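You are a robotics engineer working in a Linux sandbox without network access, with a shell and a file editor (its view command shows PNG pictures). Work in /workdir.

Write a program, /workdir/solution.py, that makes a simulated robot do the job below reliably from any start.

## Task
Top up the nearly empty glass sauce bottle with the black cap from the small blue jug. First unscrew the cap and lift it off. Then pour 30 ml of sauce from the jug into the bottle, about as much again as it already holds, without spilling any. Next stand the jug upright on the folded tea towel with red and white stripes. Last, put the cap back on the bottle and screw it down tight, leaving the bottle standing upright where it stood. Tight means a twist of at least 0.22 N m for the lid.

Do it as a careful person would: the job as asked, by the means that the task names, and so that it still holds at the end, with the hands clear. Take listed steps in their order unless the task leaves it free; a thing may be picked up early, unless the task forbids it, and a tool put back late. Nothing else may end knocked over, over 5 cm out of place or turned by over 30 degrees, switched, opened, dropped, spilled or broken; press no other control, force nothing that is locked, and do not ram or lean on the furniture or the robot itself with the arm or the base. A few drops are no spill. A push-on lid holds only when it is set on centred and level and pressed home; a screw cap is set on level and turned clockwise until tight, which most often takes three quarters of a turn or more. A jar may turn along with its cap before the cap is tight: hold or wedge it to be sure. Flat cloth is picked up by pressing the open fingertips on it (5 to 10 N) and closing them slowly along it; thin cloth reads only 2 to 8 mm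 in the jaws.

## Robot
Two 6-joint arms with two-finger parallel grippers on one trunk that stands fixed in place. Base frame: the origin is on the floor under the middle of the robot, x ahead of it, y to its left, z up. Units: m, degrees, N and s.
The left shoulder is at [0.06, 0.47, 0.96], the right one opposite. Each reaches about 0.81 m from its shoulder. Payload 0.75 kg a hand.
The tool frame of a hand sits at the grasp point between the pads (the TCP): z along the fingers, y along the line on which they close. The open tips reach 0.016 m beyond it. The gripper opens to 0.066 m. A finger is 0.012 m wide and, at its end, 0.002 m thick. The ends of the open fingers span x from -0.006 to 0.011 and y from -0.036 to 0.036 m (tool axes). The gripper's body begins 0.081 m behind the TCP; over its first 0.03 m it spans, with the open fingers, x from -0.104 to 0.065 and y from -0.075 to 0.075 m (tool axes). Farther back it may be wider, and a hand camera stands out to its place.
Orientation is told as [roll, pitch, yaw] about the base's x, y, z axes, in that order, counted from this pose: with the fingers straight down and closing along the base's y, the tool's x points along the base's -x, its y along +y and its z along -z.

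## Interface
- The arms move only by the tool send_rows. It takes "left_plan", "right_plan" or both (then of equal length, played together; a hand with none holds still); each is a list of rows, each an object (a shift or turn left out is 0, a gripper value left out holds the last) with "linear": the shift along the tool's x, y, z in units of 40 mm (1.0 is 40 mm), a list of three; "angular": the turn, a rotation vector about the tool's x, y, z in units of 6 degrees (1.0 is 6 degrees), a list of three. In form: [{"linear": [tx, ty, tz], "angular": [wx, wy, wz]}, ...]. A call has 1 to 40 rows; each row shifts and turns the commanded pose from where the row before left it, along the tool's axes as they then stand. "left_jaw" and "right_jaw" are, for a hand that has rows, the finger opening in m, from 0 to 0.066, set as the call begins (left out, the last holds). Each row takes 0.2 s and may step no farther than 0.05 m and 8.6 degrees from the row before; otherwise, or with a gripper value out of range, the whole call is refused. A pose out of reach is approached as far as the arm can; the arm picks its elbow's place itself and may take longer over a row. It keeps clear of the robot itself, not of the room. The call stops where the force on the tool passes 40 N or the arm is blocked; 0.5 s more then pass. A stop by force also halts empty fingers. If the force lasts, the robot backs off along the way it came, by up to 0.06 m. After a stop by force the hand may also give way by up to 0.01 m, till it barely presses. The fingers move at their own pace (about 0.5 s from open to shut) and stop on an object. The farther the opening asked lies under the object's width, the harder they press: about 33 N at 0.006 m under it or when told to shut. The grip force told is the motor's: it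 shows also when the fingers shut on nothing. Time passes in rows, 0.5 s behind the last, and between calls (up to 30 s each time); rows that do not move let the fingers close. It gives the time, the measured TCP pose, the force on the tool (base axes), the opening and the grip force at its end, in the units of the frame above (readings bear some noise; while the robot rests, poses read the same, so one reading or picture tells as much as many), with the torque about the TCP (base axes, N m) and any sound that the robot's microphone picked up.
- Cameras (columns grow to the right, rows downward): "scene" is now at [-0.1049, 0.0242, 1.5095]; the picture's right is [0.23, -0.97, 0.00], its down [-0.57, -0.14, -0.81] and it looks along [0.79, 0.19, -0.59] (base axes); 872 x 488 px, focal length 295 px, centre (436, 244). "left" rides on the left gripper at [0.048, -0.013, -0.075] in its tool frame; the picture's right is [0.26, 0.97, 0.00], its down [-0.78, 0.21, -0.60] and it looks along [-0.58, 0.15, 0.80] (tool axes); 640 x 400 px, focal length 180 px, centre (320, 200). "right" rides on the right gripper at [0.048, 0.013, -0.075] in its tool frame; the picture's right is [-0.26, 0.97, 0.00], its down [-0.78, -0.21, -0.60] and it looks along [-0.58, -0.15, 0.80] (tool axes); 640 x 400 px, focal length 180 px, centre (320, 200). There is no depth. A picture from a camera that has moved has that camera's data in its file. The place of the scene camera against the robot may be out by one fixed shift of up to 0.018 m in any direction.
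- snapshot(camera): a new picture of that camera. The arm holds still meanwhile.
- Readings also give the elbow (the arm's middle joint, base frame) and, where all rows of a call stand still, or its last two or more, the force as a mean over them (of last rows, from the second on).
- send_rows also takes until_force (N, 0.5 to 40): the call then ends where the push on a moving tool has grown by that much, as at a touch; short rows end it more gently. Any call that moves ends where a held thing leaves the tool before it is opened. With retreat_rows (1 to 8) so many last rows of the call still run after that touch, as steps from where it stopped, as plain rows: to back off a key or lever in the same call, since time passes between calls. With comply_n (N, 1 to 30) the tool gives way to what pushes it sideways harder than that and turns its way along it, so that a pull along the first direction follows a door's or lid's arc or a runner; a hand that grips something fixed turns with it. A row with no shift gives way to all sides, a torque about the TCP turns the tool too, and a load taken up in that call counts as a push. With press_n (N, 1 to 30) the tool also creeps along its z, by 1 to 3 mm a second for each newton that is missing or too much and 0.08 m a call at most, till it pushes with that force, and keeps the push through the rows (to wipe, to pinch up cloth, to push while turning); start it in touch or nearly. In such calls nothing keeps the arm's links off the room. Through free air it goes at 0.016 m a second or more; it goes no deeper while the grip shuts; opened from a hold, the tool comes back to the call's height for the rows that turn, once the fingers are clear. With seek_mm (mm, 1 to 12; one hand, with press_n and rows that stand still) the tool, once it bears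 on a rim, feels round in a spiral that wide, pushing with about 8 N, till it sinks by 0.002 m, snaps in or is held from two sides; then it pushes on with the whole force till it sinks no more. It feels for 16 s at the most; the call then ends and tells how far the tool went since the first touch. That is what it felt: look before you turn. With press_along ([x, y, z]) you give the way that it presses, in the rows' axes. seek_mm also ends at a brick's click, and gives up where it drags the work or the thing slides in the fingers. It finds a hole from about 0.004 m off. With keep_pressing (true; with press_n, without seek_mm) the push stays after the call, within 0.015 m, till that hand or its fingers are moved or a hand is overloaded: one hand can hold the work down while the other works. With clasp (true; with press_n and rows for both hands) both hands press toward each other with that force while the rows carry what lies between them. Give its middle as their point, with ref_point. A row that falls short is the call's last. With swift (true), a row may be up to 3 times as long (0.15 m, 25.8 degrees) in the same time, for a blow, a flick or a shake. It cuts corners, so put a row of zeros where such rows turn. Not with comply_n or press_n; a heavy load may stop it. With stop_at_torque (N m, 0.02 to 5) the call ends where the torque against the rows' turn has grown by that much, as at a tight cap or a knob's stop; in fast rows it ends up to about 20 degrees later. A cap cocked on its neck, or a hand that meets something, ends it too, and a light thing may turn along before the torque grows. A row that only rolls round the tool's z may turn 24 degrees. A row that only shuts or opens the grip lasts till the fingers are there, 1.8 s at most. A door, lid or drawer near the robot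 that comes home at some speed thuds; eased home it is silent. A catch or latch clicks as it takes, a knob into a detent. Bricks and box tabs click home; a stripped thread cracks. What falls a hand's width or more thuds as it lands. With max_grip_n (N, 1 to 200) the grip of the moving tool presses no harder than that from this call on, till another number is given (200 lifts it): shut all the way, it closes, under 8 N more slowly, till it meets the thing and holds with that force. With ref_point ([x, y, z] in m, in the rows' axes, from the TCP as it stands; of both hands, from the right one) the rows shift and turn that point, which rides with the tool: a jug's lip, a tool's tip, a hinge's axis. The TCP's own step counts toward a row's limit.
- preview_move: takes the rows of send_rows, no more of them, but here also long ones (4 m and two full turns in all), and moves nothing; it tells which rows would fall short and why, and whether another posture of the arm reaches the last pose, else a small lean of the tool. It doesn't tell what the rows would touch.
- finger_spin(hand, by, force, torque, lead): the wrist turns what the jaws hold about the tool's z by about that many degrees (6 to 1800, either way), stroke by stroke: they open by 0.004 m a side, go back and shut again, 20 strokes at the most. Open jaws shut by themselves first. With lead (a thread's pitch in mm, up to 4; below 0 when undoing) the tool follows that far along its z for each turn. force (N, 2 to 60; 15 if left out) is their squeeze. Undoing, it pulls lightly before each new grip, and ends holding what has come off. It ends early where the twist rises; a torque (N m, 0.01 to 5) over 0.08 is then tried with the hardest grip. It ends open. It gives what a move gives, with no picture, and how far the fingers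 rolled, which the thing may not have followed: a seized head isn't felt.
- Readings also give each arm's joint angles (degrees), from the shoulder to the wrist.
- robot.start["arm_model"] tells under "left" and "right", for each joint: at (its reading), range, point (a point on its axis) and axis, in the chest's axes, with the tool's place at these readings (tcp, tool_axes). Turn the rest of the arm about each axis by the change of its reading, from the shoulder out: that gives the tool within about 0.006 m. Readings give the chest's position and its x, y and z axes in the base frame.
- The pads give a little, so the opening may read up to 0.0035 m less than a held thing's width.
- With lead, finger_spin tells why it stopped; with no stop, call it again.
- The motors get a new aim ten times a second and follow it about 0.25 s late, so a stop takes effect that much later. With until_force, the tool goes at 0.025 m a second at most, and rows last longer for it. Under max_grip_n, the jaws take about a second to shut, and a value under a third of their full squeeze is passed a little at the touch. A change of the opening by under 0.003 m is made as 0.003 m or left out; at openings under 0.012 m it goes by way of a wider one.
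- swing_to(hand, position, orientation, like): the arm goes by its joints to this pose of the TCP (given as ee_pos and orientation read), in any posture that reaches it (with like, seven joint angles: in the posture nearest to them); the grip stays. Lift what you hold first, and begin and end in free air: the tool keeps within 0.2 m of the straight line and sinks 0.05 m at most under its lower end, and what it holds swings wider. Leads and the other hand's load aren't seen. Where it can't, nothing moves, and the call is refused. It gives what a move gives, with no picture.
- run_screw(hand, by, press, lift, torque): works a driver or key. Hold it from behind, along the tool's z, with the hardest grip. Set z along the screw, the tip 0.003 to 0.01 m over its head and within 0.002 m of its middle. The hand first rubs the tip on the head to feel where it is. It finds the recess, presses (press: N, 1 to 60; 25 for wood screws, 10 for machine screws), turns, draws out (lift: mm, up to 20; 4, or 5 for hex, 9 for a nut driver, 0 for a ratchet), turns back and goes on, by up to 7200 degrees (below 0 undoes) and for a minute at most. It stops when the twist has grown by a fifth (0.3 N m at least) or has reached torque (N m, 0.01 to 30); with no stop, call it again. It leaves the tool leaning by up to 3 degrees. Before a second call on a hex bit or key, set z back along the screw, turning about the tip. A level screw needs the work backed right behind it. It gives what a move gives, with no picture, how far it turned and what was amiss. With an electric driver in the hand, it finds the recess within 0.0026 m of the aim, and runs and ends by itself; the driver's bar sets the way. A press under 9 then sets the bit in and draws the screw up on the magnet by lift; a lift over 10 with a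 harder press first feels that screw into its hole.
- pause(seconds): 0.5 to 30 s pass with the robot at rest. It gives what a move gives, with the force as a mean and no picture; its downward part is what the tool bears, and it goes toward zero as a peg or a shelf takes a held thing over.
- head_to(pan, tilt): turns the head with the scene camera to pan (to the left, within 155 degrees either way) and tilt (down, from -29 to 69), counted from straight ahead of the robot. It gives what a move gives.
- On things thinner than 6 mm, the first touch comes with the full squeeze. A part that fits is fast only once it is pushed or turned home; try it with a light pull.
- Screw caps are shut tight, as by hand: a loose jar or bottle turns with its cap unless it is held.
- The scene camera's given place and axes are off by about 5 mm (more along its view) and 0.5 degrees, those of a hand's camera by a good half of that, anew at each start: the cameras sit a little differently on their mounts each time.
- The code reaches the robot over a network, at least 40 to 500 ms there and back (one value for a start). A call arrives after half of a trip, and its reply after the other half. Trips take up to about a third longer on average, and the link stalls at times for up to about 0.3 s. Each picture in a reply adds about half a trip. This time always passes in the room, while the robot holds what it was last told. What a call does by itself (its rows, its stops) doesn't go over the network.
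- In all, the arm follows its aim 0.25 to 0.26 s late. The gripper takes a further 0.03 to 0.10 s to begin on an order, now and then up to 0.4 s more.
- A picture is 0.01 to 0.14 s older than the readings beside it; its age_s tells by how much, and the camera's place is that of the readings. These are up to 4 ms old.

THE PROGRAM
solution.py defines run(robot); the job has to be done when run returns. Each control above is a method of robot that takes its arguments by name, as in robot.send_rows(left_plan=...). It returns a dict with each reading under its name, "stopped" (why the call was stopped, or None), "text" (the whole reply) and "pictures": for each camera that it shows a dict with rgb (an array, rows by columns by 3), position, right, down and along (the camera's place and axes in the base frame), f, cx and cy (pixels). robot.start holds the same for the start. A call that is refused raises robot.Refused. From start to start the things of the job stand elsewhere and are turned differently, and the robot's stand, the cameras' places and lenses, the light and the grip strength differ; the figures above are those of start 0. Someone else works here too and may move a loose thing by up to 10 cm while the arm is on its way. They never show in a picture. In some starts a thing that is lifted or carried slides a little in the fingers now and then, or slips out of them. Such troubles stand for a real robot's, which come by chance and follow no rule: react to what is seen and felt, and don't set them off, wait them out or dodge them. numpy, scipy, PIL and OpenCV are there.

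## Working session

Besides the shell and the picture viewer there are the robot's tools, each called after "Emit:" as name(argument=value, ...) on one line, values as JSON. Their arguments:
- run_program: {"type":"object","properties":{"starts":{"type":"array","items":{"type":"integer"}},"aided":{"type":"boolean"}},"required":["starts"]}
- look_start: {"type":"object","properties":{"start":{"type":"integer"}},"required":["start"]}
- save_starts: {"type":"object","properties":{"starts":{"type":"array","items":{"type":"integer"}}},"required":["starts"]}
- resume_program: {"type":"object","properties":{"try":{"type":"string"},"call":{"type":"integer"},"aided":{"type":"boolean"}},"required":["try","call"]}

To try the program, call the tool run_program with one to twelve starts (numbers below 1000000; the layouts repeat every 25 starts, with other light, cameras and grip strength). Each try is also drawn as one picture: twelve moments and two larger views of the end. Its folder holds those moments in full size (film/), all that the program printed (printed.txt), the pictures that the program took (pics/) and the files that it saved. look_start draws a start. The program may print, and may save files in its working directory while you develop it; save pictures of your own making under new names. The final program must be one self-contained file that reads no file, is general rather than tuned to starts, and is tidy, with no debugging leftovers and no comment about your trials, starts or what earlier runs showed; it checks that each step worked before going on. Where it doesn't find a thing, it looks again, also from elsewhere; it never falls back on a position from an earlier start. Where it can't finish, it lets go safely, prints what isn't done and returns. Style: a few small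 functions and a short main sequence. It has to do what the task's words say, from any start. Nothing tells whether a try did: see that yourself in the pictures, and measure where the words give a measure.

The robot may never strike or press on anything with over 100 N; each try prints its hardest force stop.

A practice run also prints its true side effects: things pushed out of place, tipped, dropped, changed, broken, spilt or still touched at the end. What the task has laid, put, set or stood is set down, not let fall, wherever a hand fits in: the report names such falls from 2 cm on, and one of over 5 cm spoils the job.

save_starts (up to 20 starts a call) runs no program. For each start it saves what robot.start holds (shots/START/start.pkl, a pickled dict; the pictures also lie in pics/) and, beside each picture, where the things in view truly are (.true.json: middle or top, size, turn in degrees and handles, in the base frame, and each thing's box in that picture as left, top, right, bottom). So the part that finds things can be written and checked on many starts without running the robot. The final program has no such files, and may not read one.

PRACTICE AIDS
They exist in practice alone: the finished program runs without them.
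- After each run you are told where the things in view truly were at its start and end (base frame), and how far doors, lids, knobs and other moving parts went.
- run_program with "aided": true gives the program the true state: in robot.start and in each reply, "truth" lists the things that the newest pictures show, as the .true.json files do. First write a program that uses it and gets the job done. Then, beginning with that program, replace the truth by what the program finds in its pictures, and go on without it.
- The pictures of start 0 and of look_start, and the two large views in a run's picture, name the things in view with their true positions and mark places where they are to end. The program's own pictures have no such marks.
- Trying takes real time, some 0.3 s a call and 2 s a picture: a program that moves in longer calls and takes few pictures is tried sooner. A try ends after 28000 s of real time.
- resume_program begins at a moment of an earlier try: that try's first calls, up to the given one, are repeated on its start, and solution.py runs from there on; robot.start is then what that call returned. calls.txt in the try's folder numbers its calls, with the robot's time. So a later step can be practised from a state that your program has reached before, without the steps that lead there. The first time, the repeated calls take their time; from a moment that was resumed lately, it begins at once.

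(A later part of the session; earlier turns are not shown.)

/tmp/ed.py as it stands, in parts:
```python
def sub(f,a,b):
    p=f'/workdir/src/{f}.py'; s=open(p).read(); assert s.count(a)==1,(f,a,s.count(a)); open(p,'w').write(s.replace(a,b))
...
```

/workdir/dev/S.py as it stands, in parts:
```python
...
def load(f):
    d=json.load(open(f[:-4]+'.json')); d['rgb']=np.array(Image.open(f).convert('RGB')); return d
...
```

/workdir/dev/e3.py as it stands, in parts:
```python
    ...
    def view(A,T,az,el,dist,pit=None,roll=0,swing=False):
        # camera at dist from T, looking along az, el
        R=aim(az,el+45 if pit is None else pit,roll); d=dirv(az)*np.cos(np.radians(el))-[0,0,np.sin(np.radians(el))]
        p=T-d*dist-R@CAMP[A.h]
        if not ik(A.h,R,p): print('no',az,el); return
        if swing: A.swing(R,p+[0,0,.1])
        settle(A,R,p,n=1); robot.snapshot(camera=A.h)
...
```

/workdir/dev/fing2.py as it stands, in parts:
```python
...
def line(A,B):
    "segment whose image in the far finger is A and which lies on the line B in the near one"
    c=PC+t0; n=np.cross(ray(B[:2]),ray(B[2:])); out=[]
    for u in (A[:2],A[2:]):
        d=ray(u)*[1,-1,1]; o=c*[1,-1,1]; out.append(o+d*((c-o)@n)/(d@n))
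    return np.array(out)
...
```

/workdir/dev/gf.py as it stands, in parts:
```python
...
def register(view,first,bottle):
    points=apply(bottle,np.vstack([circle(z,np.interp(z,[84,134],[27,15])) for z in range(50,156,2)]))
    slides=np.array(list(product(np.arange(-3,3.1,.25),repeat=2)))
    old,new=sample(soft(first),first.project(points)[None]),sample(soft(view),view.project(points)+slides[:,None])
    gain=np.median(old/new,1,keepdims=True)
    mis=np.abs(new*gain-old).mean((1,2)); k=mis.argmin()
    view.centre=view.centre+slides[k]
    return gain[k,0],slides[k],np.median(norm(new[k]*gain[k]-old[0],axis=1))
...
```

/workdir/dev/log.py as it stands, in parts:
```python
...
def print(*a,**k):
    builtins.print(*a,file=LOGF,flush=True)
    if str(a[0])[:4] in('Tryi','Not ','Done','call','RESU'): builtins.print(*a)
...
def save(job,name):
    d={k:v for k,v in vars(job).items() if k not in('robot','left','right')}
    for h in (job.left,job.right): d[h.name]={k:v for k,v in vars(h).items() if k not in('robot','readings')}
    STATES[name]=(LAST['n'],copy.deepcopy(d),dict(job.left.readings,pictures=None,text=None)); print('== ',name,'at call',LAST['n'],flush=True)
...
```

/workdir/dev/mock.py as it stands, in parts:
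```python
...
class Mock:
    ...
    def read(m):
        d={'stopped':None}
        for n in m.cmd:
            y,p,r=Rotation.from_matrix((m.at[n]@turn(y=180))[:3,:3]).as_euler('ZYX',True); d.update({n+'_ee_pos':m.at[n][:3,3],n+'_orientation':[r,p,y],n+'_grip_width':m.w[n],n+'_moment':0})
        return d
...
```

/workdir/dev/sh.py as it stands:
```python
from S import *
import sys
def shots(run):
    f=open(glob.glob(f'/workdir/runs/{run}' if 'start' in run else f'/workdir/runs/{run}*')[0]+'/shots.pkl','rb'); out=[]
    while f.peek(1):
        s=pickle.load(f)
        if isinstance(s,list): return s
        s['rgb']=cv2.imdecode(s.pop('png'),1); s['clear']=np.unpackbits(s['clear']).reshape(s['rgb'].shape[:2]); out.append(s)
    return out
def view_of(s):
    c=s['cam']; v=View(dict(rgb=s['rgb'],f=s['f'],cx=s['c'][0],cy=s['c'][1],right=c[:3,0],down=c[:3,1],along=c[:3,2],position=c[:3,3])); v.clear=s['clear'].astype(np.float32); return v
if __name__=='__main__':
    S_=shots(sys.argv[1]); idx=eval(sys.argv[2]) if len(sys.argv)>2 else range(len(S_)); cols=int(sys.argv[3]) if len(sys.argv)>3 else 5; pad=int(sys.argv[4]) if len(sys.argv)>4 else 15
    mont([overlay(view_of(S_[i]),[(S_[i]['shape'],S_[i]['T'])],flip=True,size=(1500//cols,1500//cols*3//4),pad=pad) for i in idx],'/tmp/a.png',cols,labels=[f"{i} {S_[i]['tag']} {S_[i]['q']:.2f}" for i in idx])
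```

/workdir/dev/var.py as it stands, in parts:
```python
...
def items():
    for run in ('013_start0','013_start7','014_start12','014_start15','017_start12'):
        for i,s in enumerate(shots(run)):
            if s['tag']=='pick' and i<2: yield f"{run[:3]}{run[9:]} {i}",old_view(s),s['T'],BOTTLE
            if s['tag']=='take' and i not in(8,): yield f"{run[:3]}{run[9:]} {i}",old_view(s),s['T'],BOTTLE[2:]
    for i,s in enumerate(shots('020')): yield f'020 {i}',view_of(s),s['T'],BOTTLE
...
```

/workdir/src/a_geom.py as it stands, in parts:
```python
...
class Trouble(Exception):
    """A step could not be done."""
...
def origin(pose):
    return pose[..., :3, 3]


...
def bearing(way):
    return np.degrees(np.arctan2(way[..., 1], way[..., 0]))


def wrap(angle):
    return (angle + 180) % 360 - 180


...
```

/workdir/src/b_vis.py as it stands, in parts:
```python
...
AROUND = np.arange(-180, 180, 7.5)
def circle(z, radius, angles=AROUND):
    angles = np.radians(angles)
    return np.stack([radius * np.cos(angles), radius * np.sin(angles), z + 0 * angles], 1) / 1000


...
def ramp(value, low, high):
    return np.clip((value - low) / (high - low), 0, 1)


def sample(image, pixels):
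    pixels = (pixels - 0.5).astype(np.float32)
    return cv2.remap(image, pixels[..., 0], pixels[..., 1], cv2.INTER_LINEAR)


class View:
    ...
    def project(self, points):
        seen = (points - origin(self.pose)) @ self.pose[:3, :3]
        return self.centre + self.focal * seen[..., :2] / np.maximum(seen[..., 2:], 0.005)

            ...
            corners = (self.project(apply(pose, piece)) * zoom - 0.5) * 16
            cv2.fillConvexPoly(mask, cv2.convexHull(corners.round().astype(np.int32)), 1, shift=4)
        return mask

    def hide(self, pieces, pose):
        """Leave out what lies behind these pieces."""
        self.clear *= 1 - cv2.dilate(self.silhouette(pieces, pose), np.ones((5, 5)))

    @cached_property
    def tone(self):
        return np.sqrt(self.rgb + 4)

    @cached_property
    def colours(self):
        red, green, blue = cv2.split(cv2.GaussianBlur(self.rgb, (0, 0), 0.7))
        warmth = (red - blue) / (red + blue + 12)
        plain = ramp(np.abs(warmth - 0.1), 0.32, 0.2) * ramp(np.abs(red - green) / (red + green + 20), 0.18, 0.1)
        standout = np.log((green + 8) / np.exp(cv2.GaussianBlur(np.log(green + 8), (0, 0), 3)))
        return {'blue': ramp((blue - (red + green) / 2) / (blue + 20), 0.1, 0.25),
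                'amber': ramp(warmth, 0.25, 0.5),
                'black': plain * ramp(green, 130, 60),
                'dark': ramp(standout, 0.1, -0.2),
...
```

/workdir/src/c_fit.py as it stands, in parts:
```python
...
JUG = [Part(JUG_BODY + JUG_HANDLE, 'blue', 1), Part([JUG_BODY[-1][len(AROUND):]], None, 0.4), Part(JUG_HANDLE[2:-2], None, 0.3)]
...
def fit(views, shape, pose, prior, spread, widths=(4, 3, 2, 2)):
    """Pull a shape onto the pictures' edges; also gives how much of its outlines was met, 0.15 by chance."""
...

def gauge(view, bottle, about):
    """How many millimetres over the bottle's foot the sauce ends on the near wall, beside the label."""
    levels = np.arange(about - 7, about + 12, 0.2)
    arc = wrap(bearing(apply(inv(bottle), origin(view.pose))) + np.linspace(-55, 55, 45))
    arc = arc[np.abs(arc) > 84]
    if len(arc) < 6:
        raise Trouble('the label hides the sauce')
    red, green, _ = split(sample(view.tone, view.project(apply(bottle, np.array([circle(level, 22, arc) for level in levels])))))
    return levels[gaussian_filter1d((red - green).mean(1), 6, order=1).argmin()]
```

```bash
cd /workdir; cp -r src src_old4; cat /tmp/ed0.py; cat /tmp/ed0.py - > /tmp/ed.py <<'EOF'
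s=open('/workdir/src/c_fit.py').read(); old=s[s.index('def gauge('):]
sub('c_fit',old,'''def register(view, first):
    """Give a picture the camera and the tone of an earlier one, told from the bottle's foot; gives how they still differ."""
    pixels = first.project(np.vstack([circle(z, np.interp(z, [84, 134], [27, 15]), AROUND[::2]) for z in range(56, 156, 2)]))
    old, slide = sample(first.soft, pixels[None]), np.zeros(2)
    for step in (1, 0.25):
        slides = slide + step * np.array(list(product(range(-5, 6), repeat=2)))
        new = sample(view.soft, pixels + slides[:, None])
        gains = np.median((old + 1) / (new + 1), 1, keepdims=True)
        misses = norm((new + 1) * gains - old - 1, axis=2)
        k = misses.mean(1).argmin()
        slide = slides[k]
    view.pose, view.centre, view.soft = first.pose, first.centre + slide, (view.soft + 1) * gains[k] - 1
    return np.median(misses[k])


def gauge(view, first, label, start, noise):
    """Up to which level the bottle's far wall, seen past the label, has changed since the sauce stood at the start."""
    levels, facing, sights = np.arange(start, 75, 0.25), bearing(origin(first.pose)), np.linspace(-60, 60, 41)
    arc = facing + 180 + sights[np.abs(wrap(facing - label - sights)) > 82]
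    if len(arc) < 8:
        raise Trouble('the label hides the sauce')
    wall = np.array([circle(level, 21.5, arc) for level in levels])
    new = sample(view.soft, view.project(wall))
    old = np.array([sample(first.soft, first.project(wall) + slide) for slide in product((-SL, 0, SL), repeat=2)])
    change = norm(new - np.clip(new, old.min(0), old.max(0)), axis=2)
    rough = levels[np.cumsum(ramp(change, GA * noise, 2 * GA * noise).mean(1) - 0.4).argmax()]
    fall = gaussian_filter1d(norm(new - old[4], axis=2).mean(1), 2, order=1, mode='nearest')
    return levels[np.argmin(fall * (np.abs(levels - rough + 1) < 2.6))] if rough > start + 1 else start
''')
sub('b_vis','''    @cached_property
    def colours(self):''','''    @cached_property
    def soft(self):
        return cv2.GaussianBlur(self.tone, (0, 0), 0.8)

    @cached_property
    def colours(self):''')
EOF
python3 /tmp/ed.py; cd dev; export OMP_NUM_THREADS=1 OPENBLAS_NUM_THREADS=1; cat > gj.py <<'EOF'
from sh import *
import S as S0,time
S0.SL,S0.GA=float(sys.argv[1]),float(sys.argv[2])
D=pickle.load(open('/tmp/gauges.pkl','rb'))
def strip(v,lv):
    facing=bearing(origin(v.pose)); levels=np.arange(64,14,-.25); wall=np.array([circle(l,21.5,facing+180+np.linspace(70,-70,130)) for l in levels])
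    im=(np.clip(sample(v.rgb,v.project(wall))/255*1.3,0,1)**.7*255).astype(np.uint8); y=int((64-lv)*4)
    for x in(0,60,120): cv2.line(im,(x,y),(x+9,y),(0,255,0))
    im[:,-1]=255; im[-1]=255; return im
rows=[]
for k,G in D.items():
    A=[s for s in shots('032_start'+k) if s['tag']=='stereo' and s['n']<G[0]['n']][-1]; first=view_of(A); label=bearing(G[0]['T'][:3,0]); out=[]; ims=[]
    for s in G[:11]:
        v=view_of(s); t=time.process_time(); noise=register(v,first); lv=gauge(v,first,label,24,noise); t1=time.process_time(); J,q=fit([v],JUG,s['guess'],s['guess'],[.005]*3+[2.5]*3); t2=time.process_time()
        out.append(f"{s['true']}:{lv:.1f}({q:.2f})"); ims.append(strip(v,lv))
    print(k,*out,v.centre-first.centre,noise.round(2),round(t1-t,2),round(t2-t1,2)); rows.append(np.hstack(ims))
Image.fromarray(np.vstack(rows)).save('/tmp/a.png')
EOF
python3 gj.py .5 1.5; python3 gj.py .7 1.2;  python3 gj.py .5 2
```

```text
def sub(f,a,b):
    p=f'/workdir/src/{f}.py'; s=open(p).read(); assert s.count(a)==1,(f,a,s.count(a)); open(p,'w').write(s.replace(a,b))
10 30:24.0(0.49) 33:24.0(0.52) 37:24.0(0.49) 40:24.0(0.51) 44:24.0(0.48) 47:29.5(0.47) 51:33.8(0.48) 54:42.0(0.47) 58:51.0(0.47) 61:61.0(0.50) 65:70.5(0.45) [-1.75 -0.75] 0.66 0.05 0.05
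12 30:24.0(0.44) 33:24.0(0.41) 36:24.0(0.42) 40:24.0(0.43) 43:24.0(0.43) 47:28.5(0.41) 51:28.5(0.41) 54:42.0(0.40) 58:57.0(0.42) 62:68.5(0.39) 65:73.2(0.36) [0.75 0.5 ] 0.48 0.05 0.09
3 27:24.0(0.34) 30:24.0(0.30) 34:24.0(0.32) 37:24.0(0.30) 41:24.0(0.31) 44:24.0(0.31) 47:24.0(0.36) 51:30.8(0.33) 54:37.8(0.32) 58:46.0(0.32) 61:56.2(0.32) [0.25 1.  ] 0.36 0.04 0.09
39 29:24.0(0.45) 33:24.0(0.41) 37:24.0(0.43) 40:24.0(0.45) 43:24.0(0.46) 46:26.8(0.39) 50:34.5(0.30) 54:41.0(0.28) 57:50.2(0.26) 60:57.2(0.27) 64:67.8(0.28) [-5.25  0.25] 0.55 0.05 0.05
47 33:24.0(0.42) 34:24.0(0.42) 37:24.0(0.55) 41:24.0(0.54) 44:24.0(0.51) 47:24.8(0.55) 51:32.8(0.55) 55:33.0(0.54) 58:45.8(0.51) 61:57.0(0.49) 65:66.5(0.49) [-1.  -0.5] 0.34 0.05 0.06
6 29:24.0(0.41) 32:24.0(0.40) 35:24.0(0.40) 39:24.0(0.42) 42:24.0(0.41) 46:24.0(0.44) 49:30.2(0.41) 52:35.2(0.40) 56:43.5(0.38) 60:52.0(0.39) 63:61.8(0.35) [2.5 0. ] 0.33 0.05 0.05
7 29:24.0(0.48) 33:24.0(0.48) 36:24.0(0.45) 39:24.0(0.47) 43:24.0(0.47) 46:24.0(0.46) 49:31.0(0.45) 53:39.0(0.46) 56:44.0(0.46) 60:55.0(0.48) 63:64.5(0.50) [-3.   0.5] 0.45 0.05 0.05
10 30:24.0(0.49) 33:24.0(0.52) 37:24.0(0.49) 40:24.0(0.51) 44:24.0(0.48) 47:29.5(0.47) 51:33.8(0.48) 54:42.0(0.47) 58:51.0(0.47) 61:61.0(0.50) 65:70.5(0.45) [-1.75 -0.75] 0.66 0.05 0.06
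12 30:24.0(0.44) 33:24.0(0.41) 36:24.0(0.42) 40:24.0(0.43) 43:24.0(0.43) 47:28.5(0.41) 51:28.5(0.41) 54:42.0(0.40) 58:57.0(0.42) 62:68.5(0.39) 65:73.2(0.36) [0.75 0.5 ] 0.48 0.05 0.08
3 27:24.0(0.34) 30:24.0(0.30) 34:24.0(0.32) 37:24.0(0.30) 41:24.0(0.31) 44:24.0(0.31) 47:24.0(0.36) 51:30.8(0.33) 54:37.8(0.32) 58:46.0(0.32) 61:56.2(0.32) [0.25 1.  ] 0.36 0.04 0.08
39 29:24.0(0.45) 33:24.0(0.41) 37:24.0(0.43) 40:24.0(0.45) 43:24.0(0.46) 46:26.8(0.39) 50:34.5(0.30) 54:41.0(0.28) 57:50.2(0.26) 60:57.0(0.27) 64:67.8(0.28) [-5.25  0.25] 0.55 0.03 0.04
47 33:24.0(0.42) 34:24.0(0.42) 37:24.0(0.55) 41:24.0(0.54) 44:24.0(0.51) 47:24.8(0.55) 51:32.8(0.55) 55:33.0(0.54) 58:45.8(0.51) 61:57.0(0.49) 65:66.5(0.49) [-1.  -0.5] 0.34 0.04 0.04
6 29:24.0(0.41) 32:24.0(0.40) 35:24.0(0.40) 39:24.0(0.42) 42:24.0(0.41) 46:24.0(0.44) 49:30.2(0.41) 52:35.2(0.40) 56:43.5(0.38) 60:52.0(0.39) 63:61.8(0.35) [2.5 0. ] 0.33 0.04 0.03
7 29:24.0(0.48) 33:24.0(0.48) 36:24.0(0.45) 39:24.0(0.47) 43:24.0(0.47) 46:24.0(0.46) 49:31.0(0.45) 53:39.0(0.46) 56:44.0(0.46) 60:55.0(0.48) 63:64.5(0.50) [-3.   0.5] 0.45 0.04 0.04
10 30:24.0(0.49) 33:24.0(0.52) 37:24.0(0.49) 40:24.0(0.51) 44:24.0(0.48) 47:29.5(0.47) 51:33.8(0.48) 54:42.0(0.47) 58:51.0(0.47) 61:61.0(0.50) 65:70.5(0.45) [-1.75 -0.75] 0.66 0.04 0.04
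12 30:24.0(0.44) 33:24.0(0.41) 36:24.0(0.42) 40:24.0(0.43) 43:24.0(0.43) 47:24.0(0.41) 51:28.5(0.41) 54:42.0(0.40) 58:57.0(0.42) 62:68.5(0.39) 65:73.2(0.36) [0.75 0.5 ] 0.48 0.04 0.07
3 27:24.0(0.34) 30:24.0(0.30) 34:24.0(0.32) 37:24.0(0.30) 41:24.0(0.31) 44:24.0(0.31) 47:24.0(0.36) 51:30.8(0.33) 54:37.8(0.32) 58:46.0(0.32) 61:51.5(0.32) [0.25 1.  ] 0.36 0.03 0.07
39 29:24.0(0.45) 33:24.0(0.41) 37:24.0(0.43) 40:24.0(0.45) 43:24.0(0.46) 46:26.8(0.39) 50:34.5(0.30) 54:41.0(0.28) 57:50.2(0.26) 60:52.8(0.27) 64:67.8(0.28) [-5.25  0.25] 0.55 0.04 0.04
47 33:24.0(0.42) 34:24.0(0.42) 37:24.0(0.55) 41:24.0(0.54) 44:24.0(0.51) 47:24.8(0.55) 51:32.8(0.55) 55:33.0(0.54) 58:45.8(0.51) 61:57.0(0.49) 65:66.5(0.49) [-1.  -0.5] 0.34 0.04 0.04
6 29:24.0(0.41) 32:24.0(0.40) 35:24.0(0.40) 39:24.0(0.42) 42:24.0(0.41) 46:24.0(0.44) 49:26.5(0.41) 52:35.2(0.40) 56:43.5(0.38) 60:52.0(0.39) 63:61.8(0.35) [2.5 0. ] 0.33 0.04 0.04
7 29:24.0(0.48) 33:24.0(0.48) 36:24.0(0.45) 39:24.0(0.47) 43:24.0(0.47) 46:24.0(0.46) 49:31.0(0.45) 53:39.0(0.46) 56:44.0(0.46) 60:55.0(0.48) 63:64.5(0.50) [-3.   0.5] 0.45 0.04 0.04
```

View /tmp/a.png

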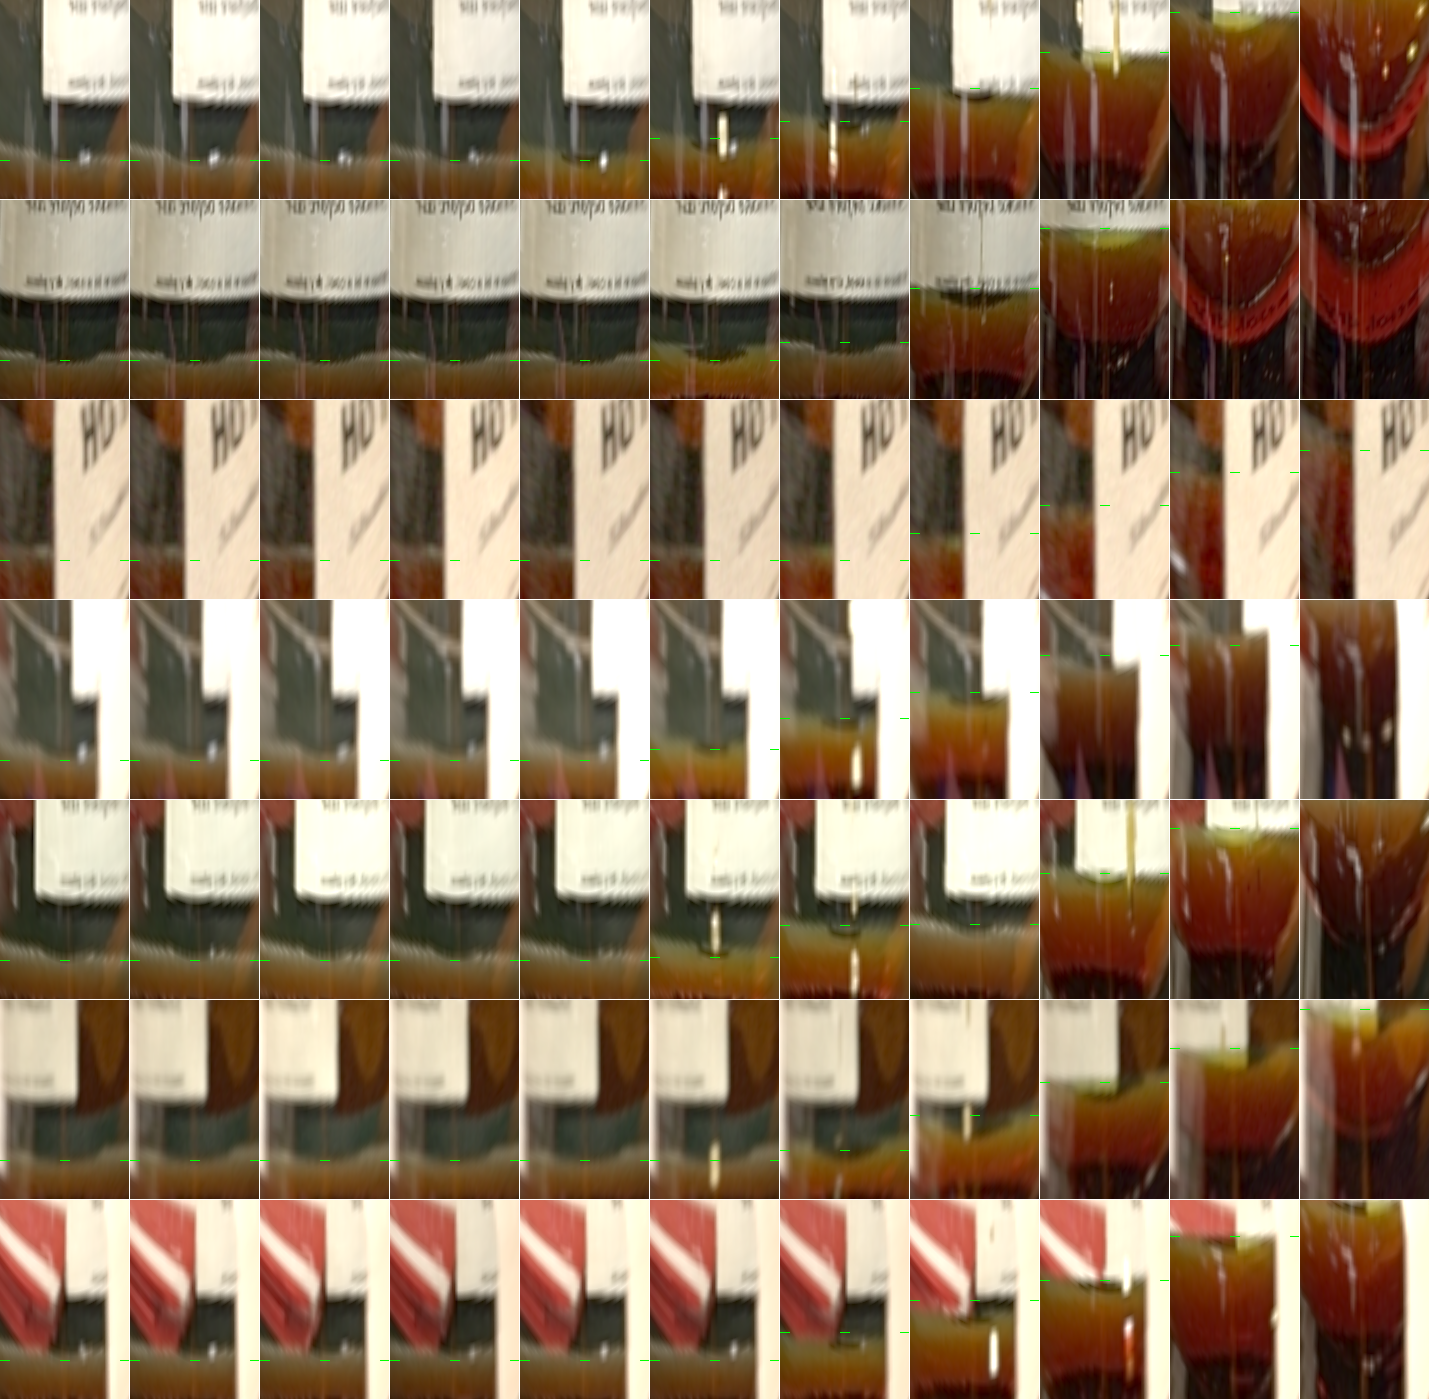

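```bash
cd /workdir; ls; wc -l src/*; cat mk.sh; cat /tmp/ed0.py
```

```text
__pycache__
dev
mk.sh
mock.sh
pics
runs
shots
solution.py
src
src_old1
src_old2
src_old3
src_old4
start0
  183 src/a_geom.py
  127 src/b_vis.py
  204 src/c_fit.py
   92 src/d_scene.py
  171 src/e_hand.py
  313 src/f_plan.py
  499 src/g_job.py
 1589 total
#!/bin/bash
cd /workdir; cat src/a_geom.py > solution.py; for f in b_vis c_fit d_scene e_hand f_plan g_job; do printf '\n\n' >> solution.py; python3 -c "print(open('src/$f.py').read().strip())" >> solution.py; done
for f in "$@"; do cat dev/$f.py >> solution.py; done; python3 -m py_compile solution.py
def sub(f,a,b):
    p=f'/workdir/src/{f}.py'; s=open(p).read(); assert s.count(a)==1,(f,a,s.count(a)); open(p,'w').write(s.replace(a,b))
```

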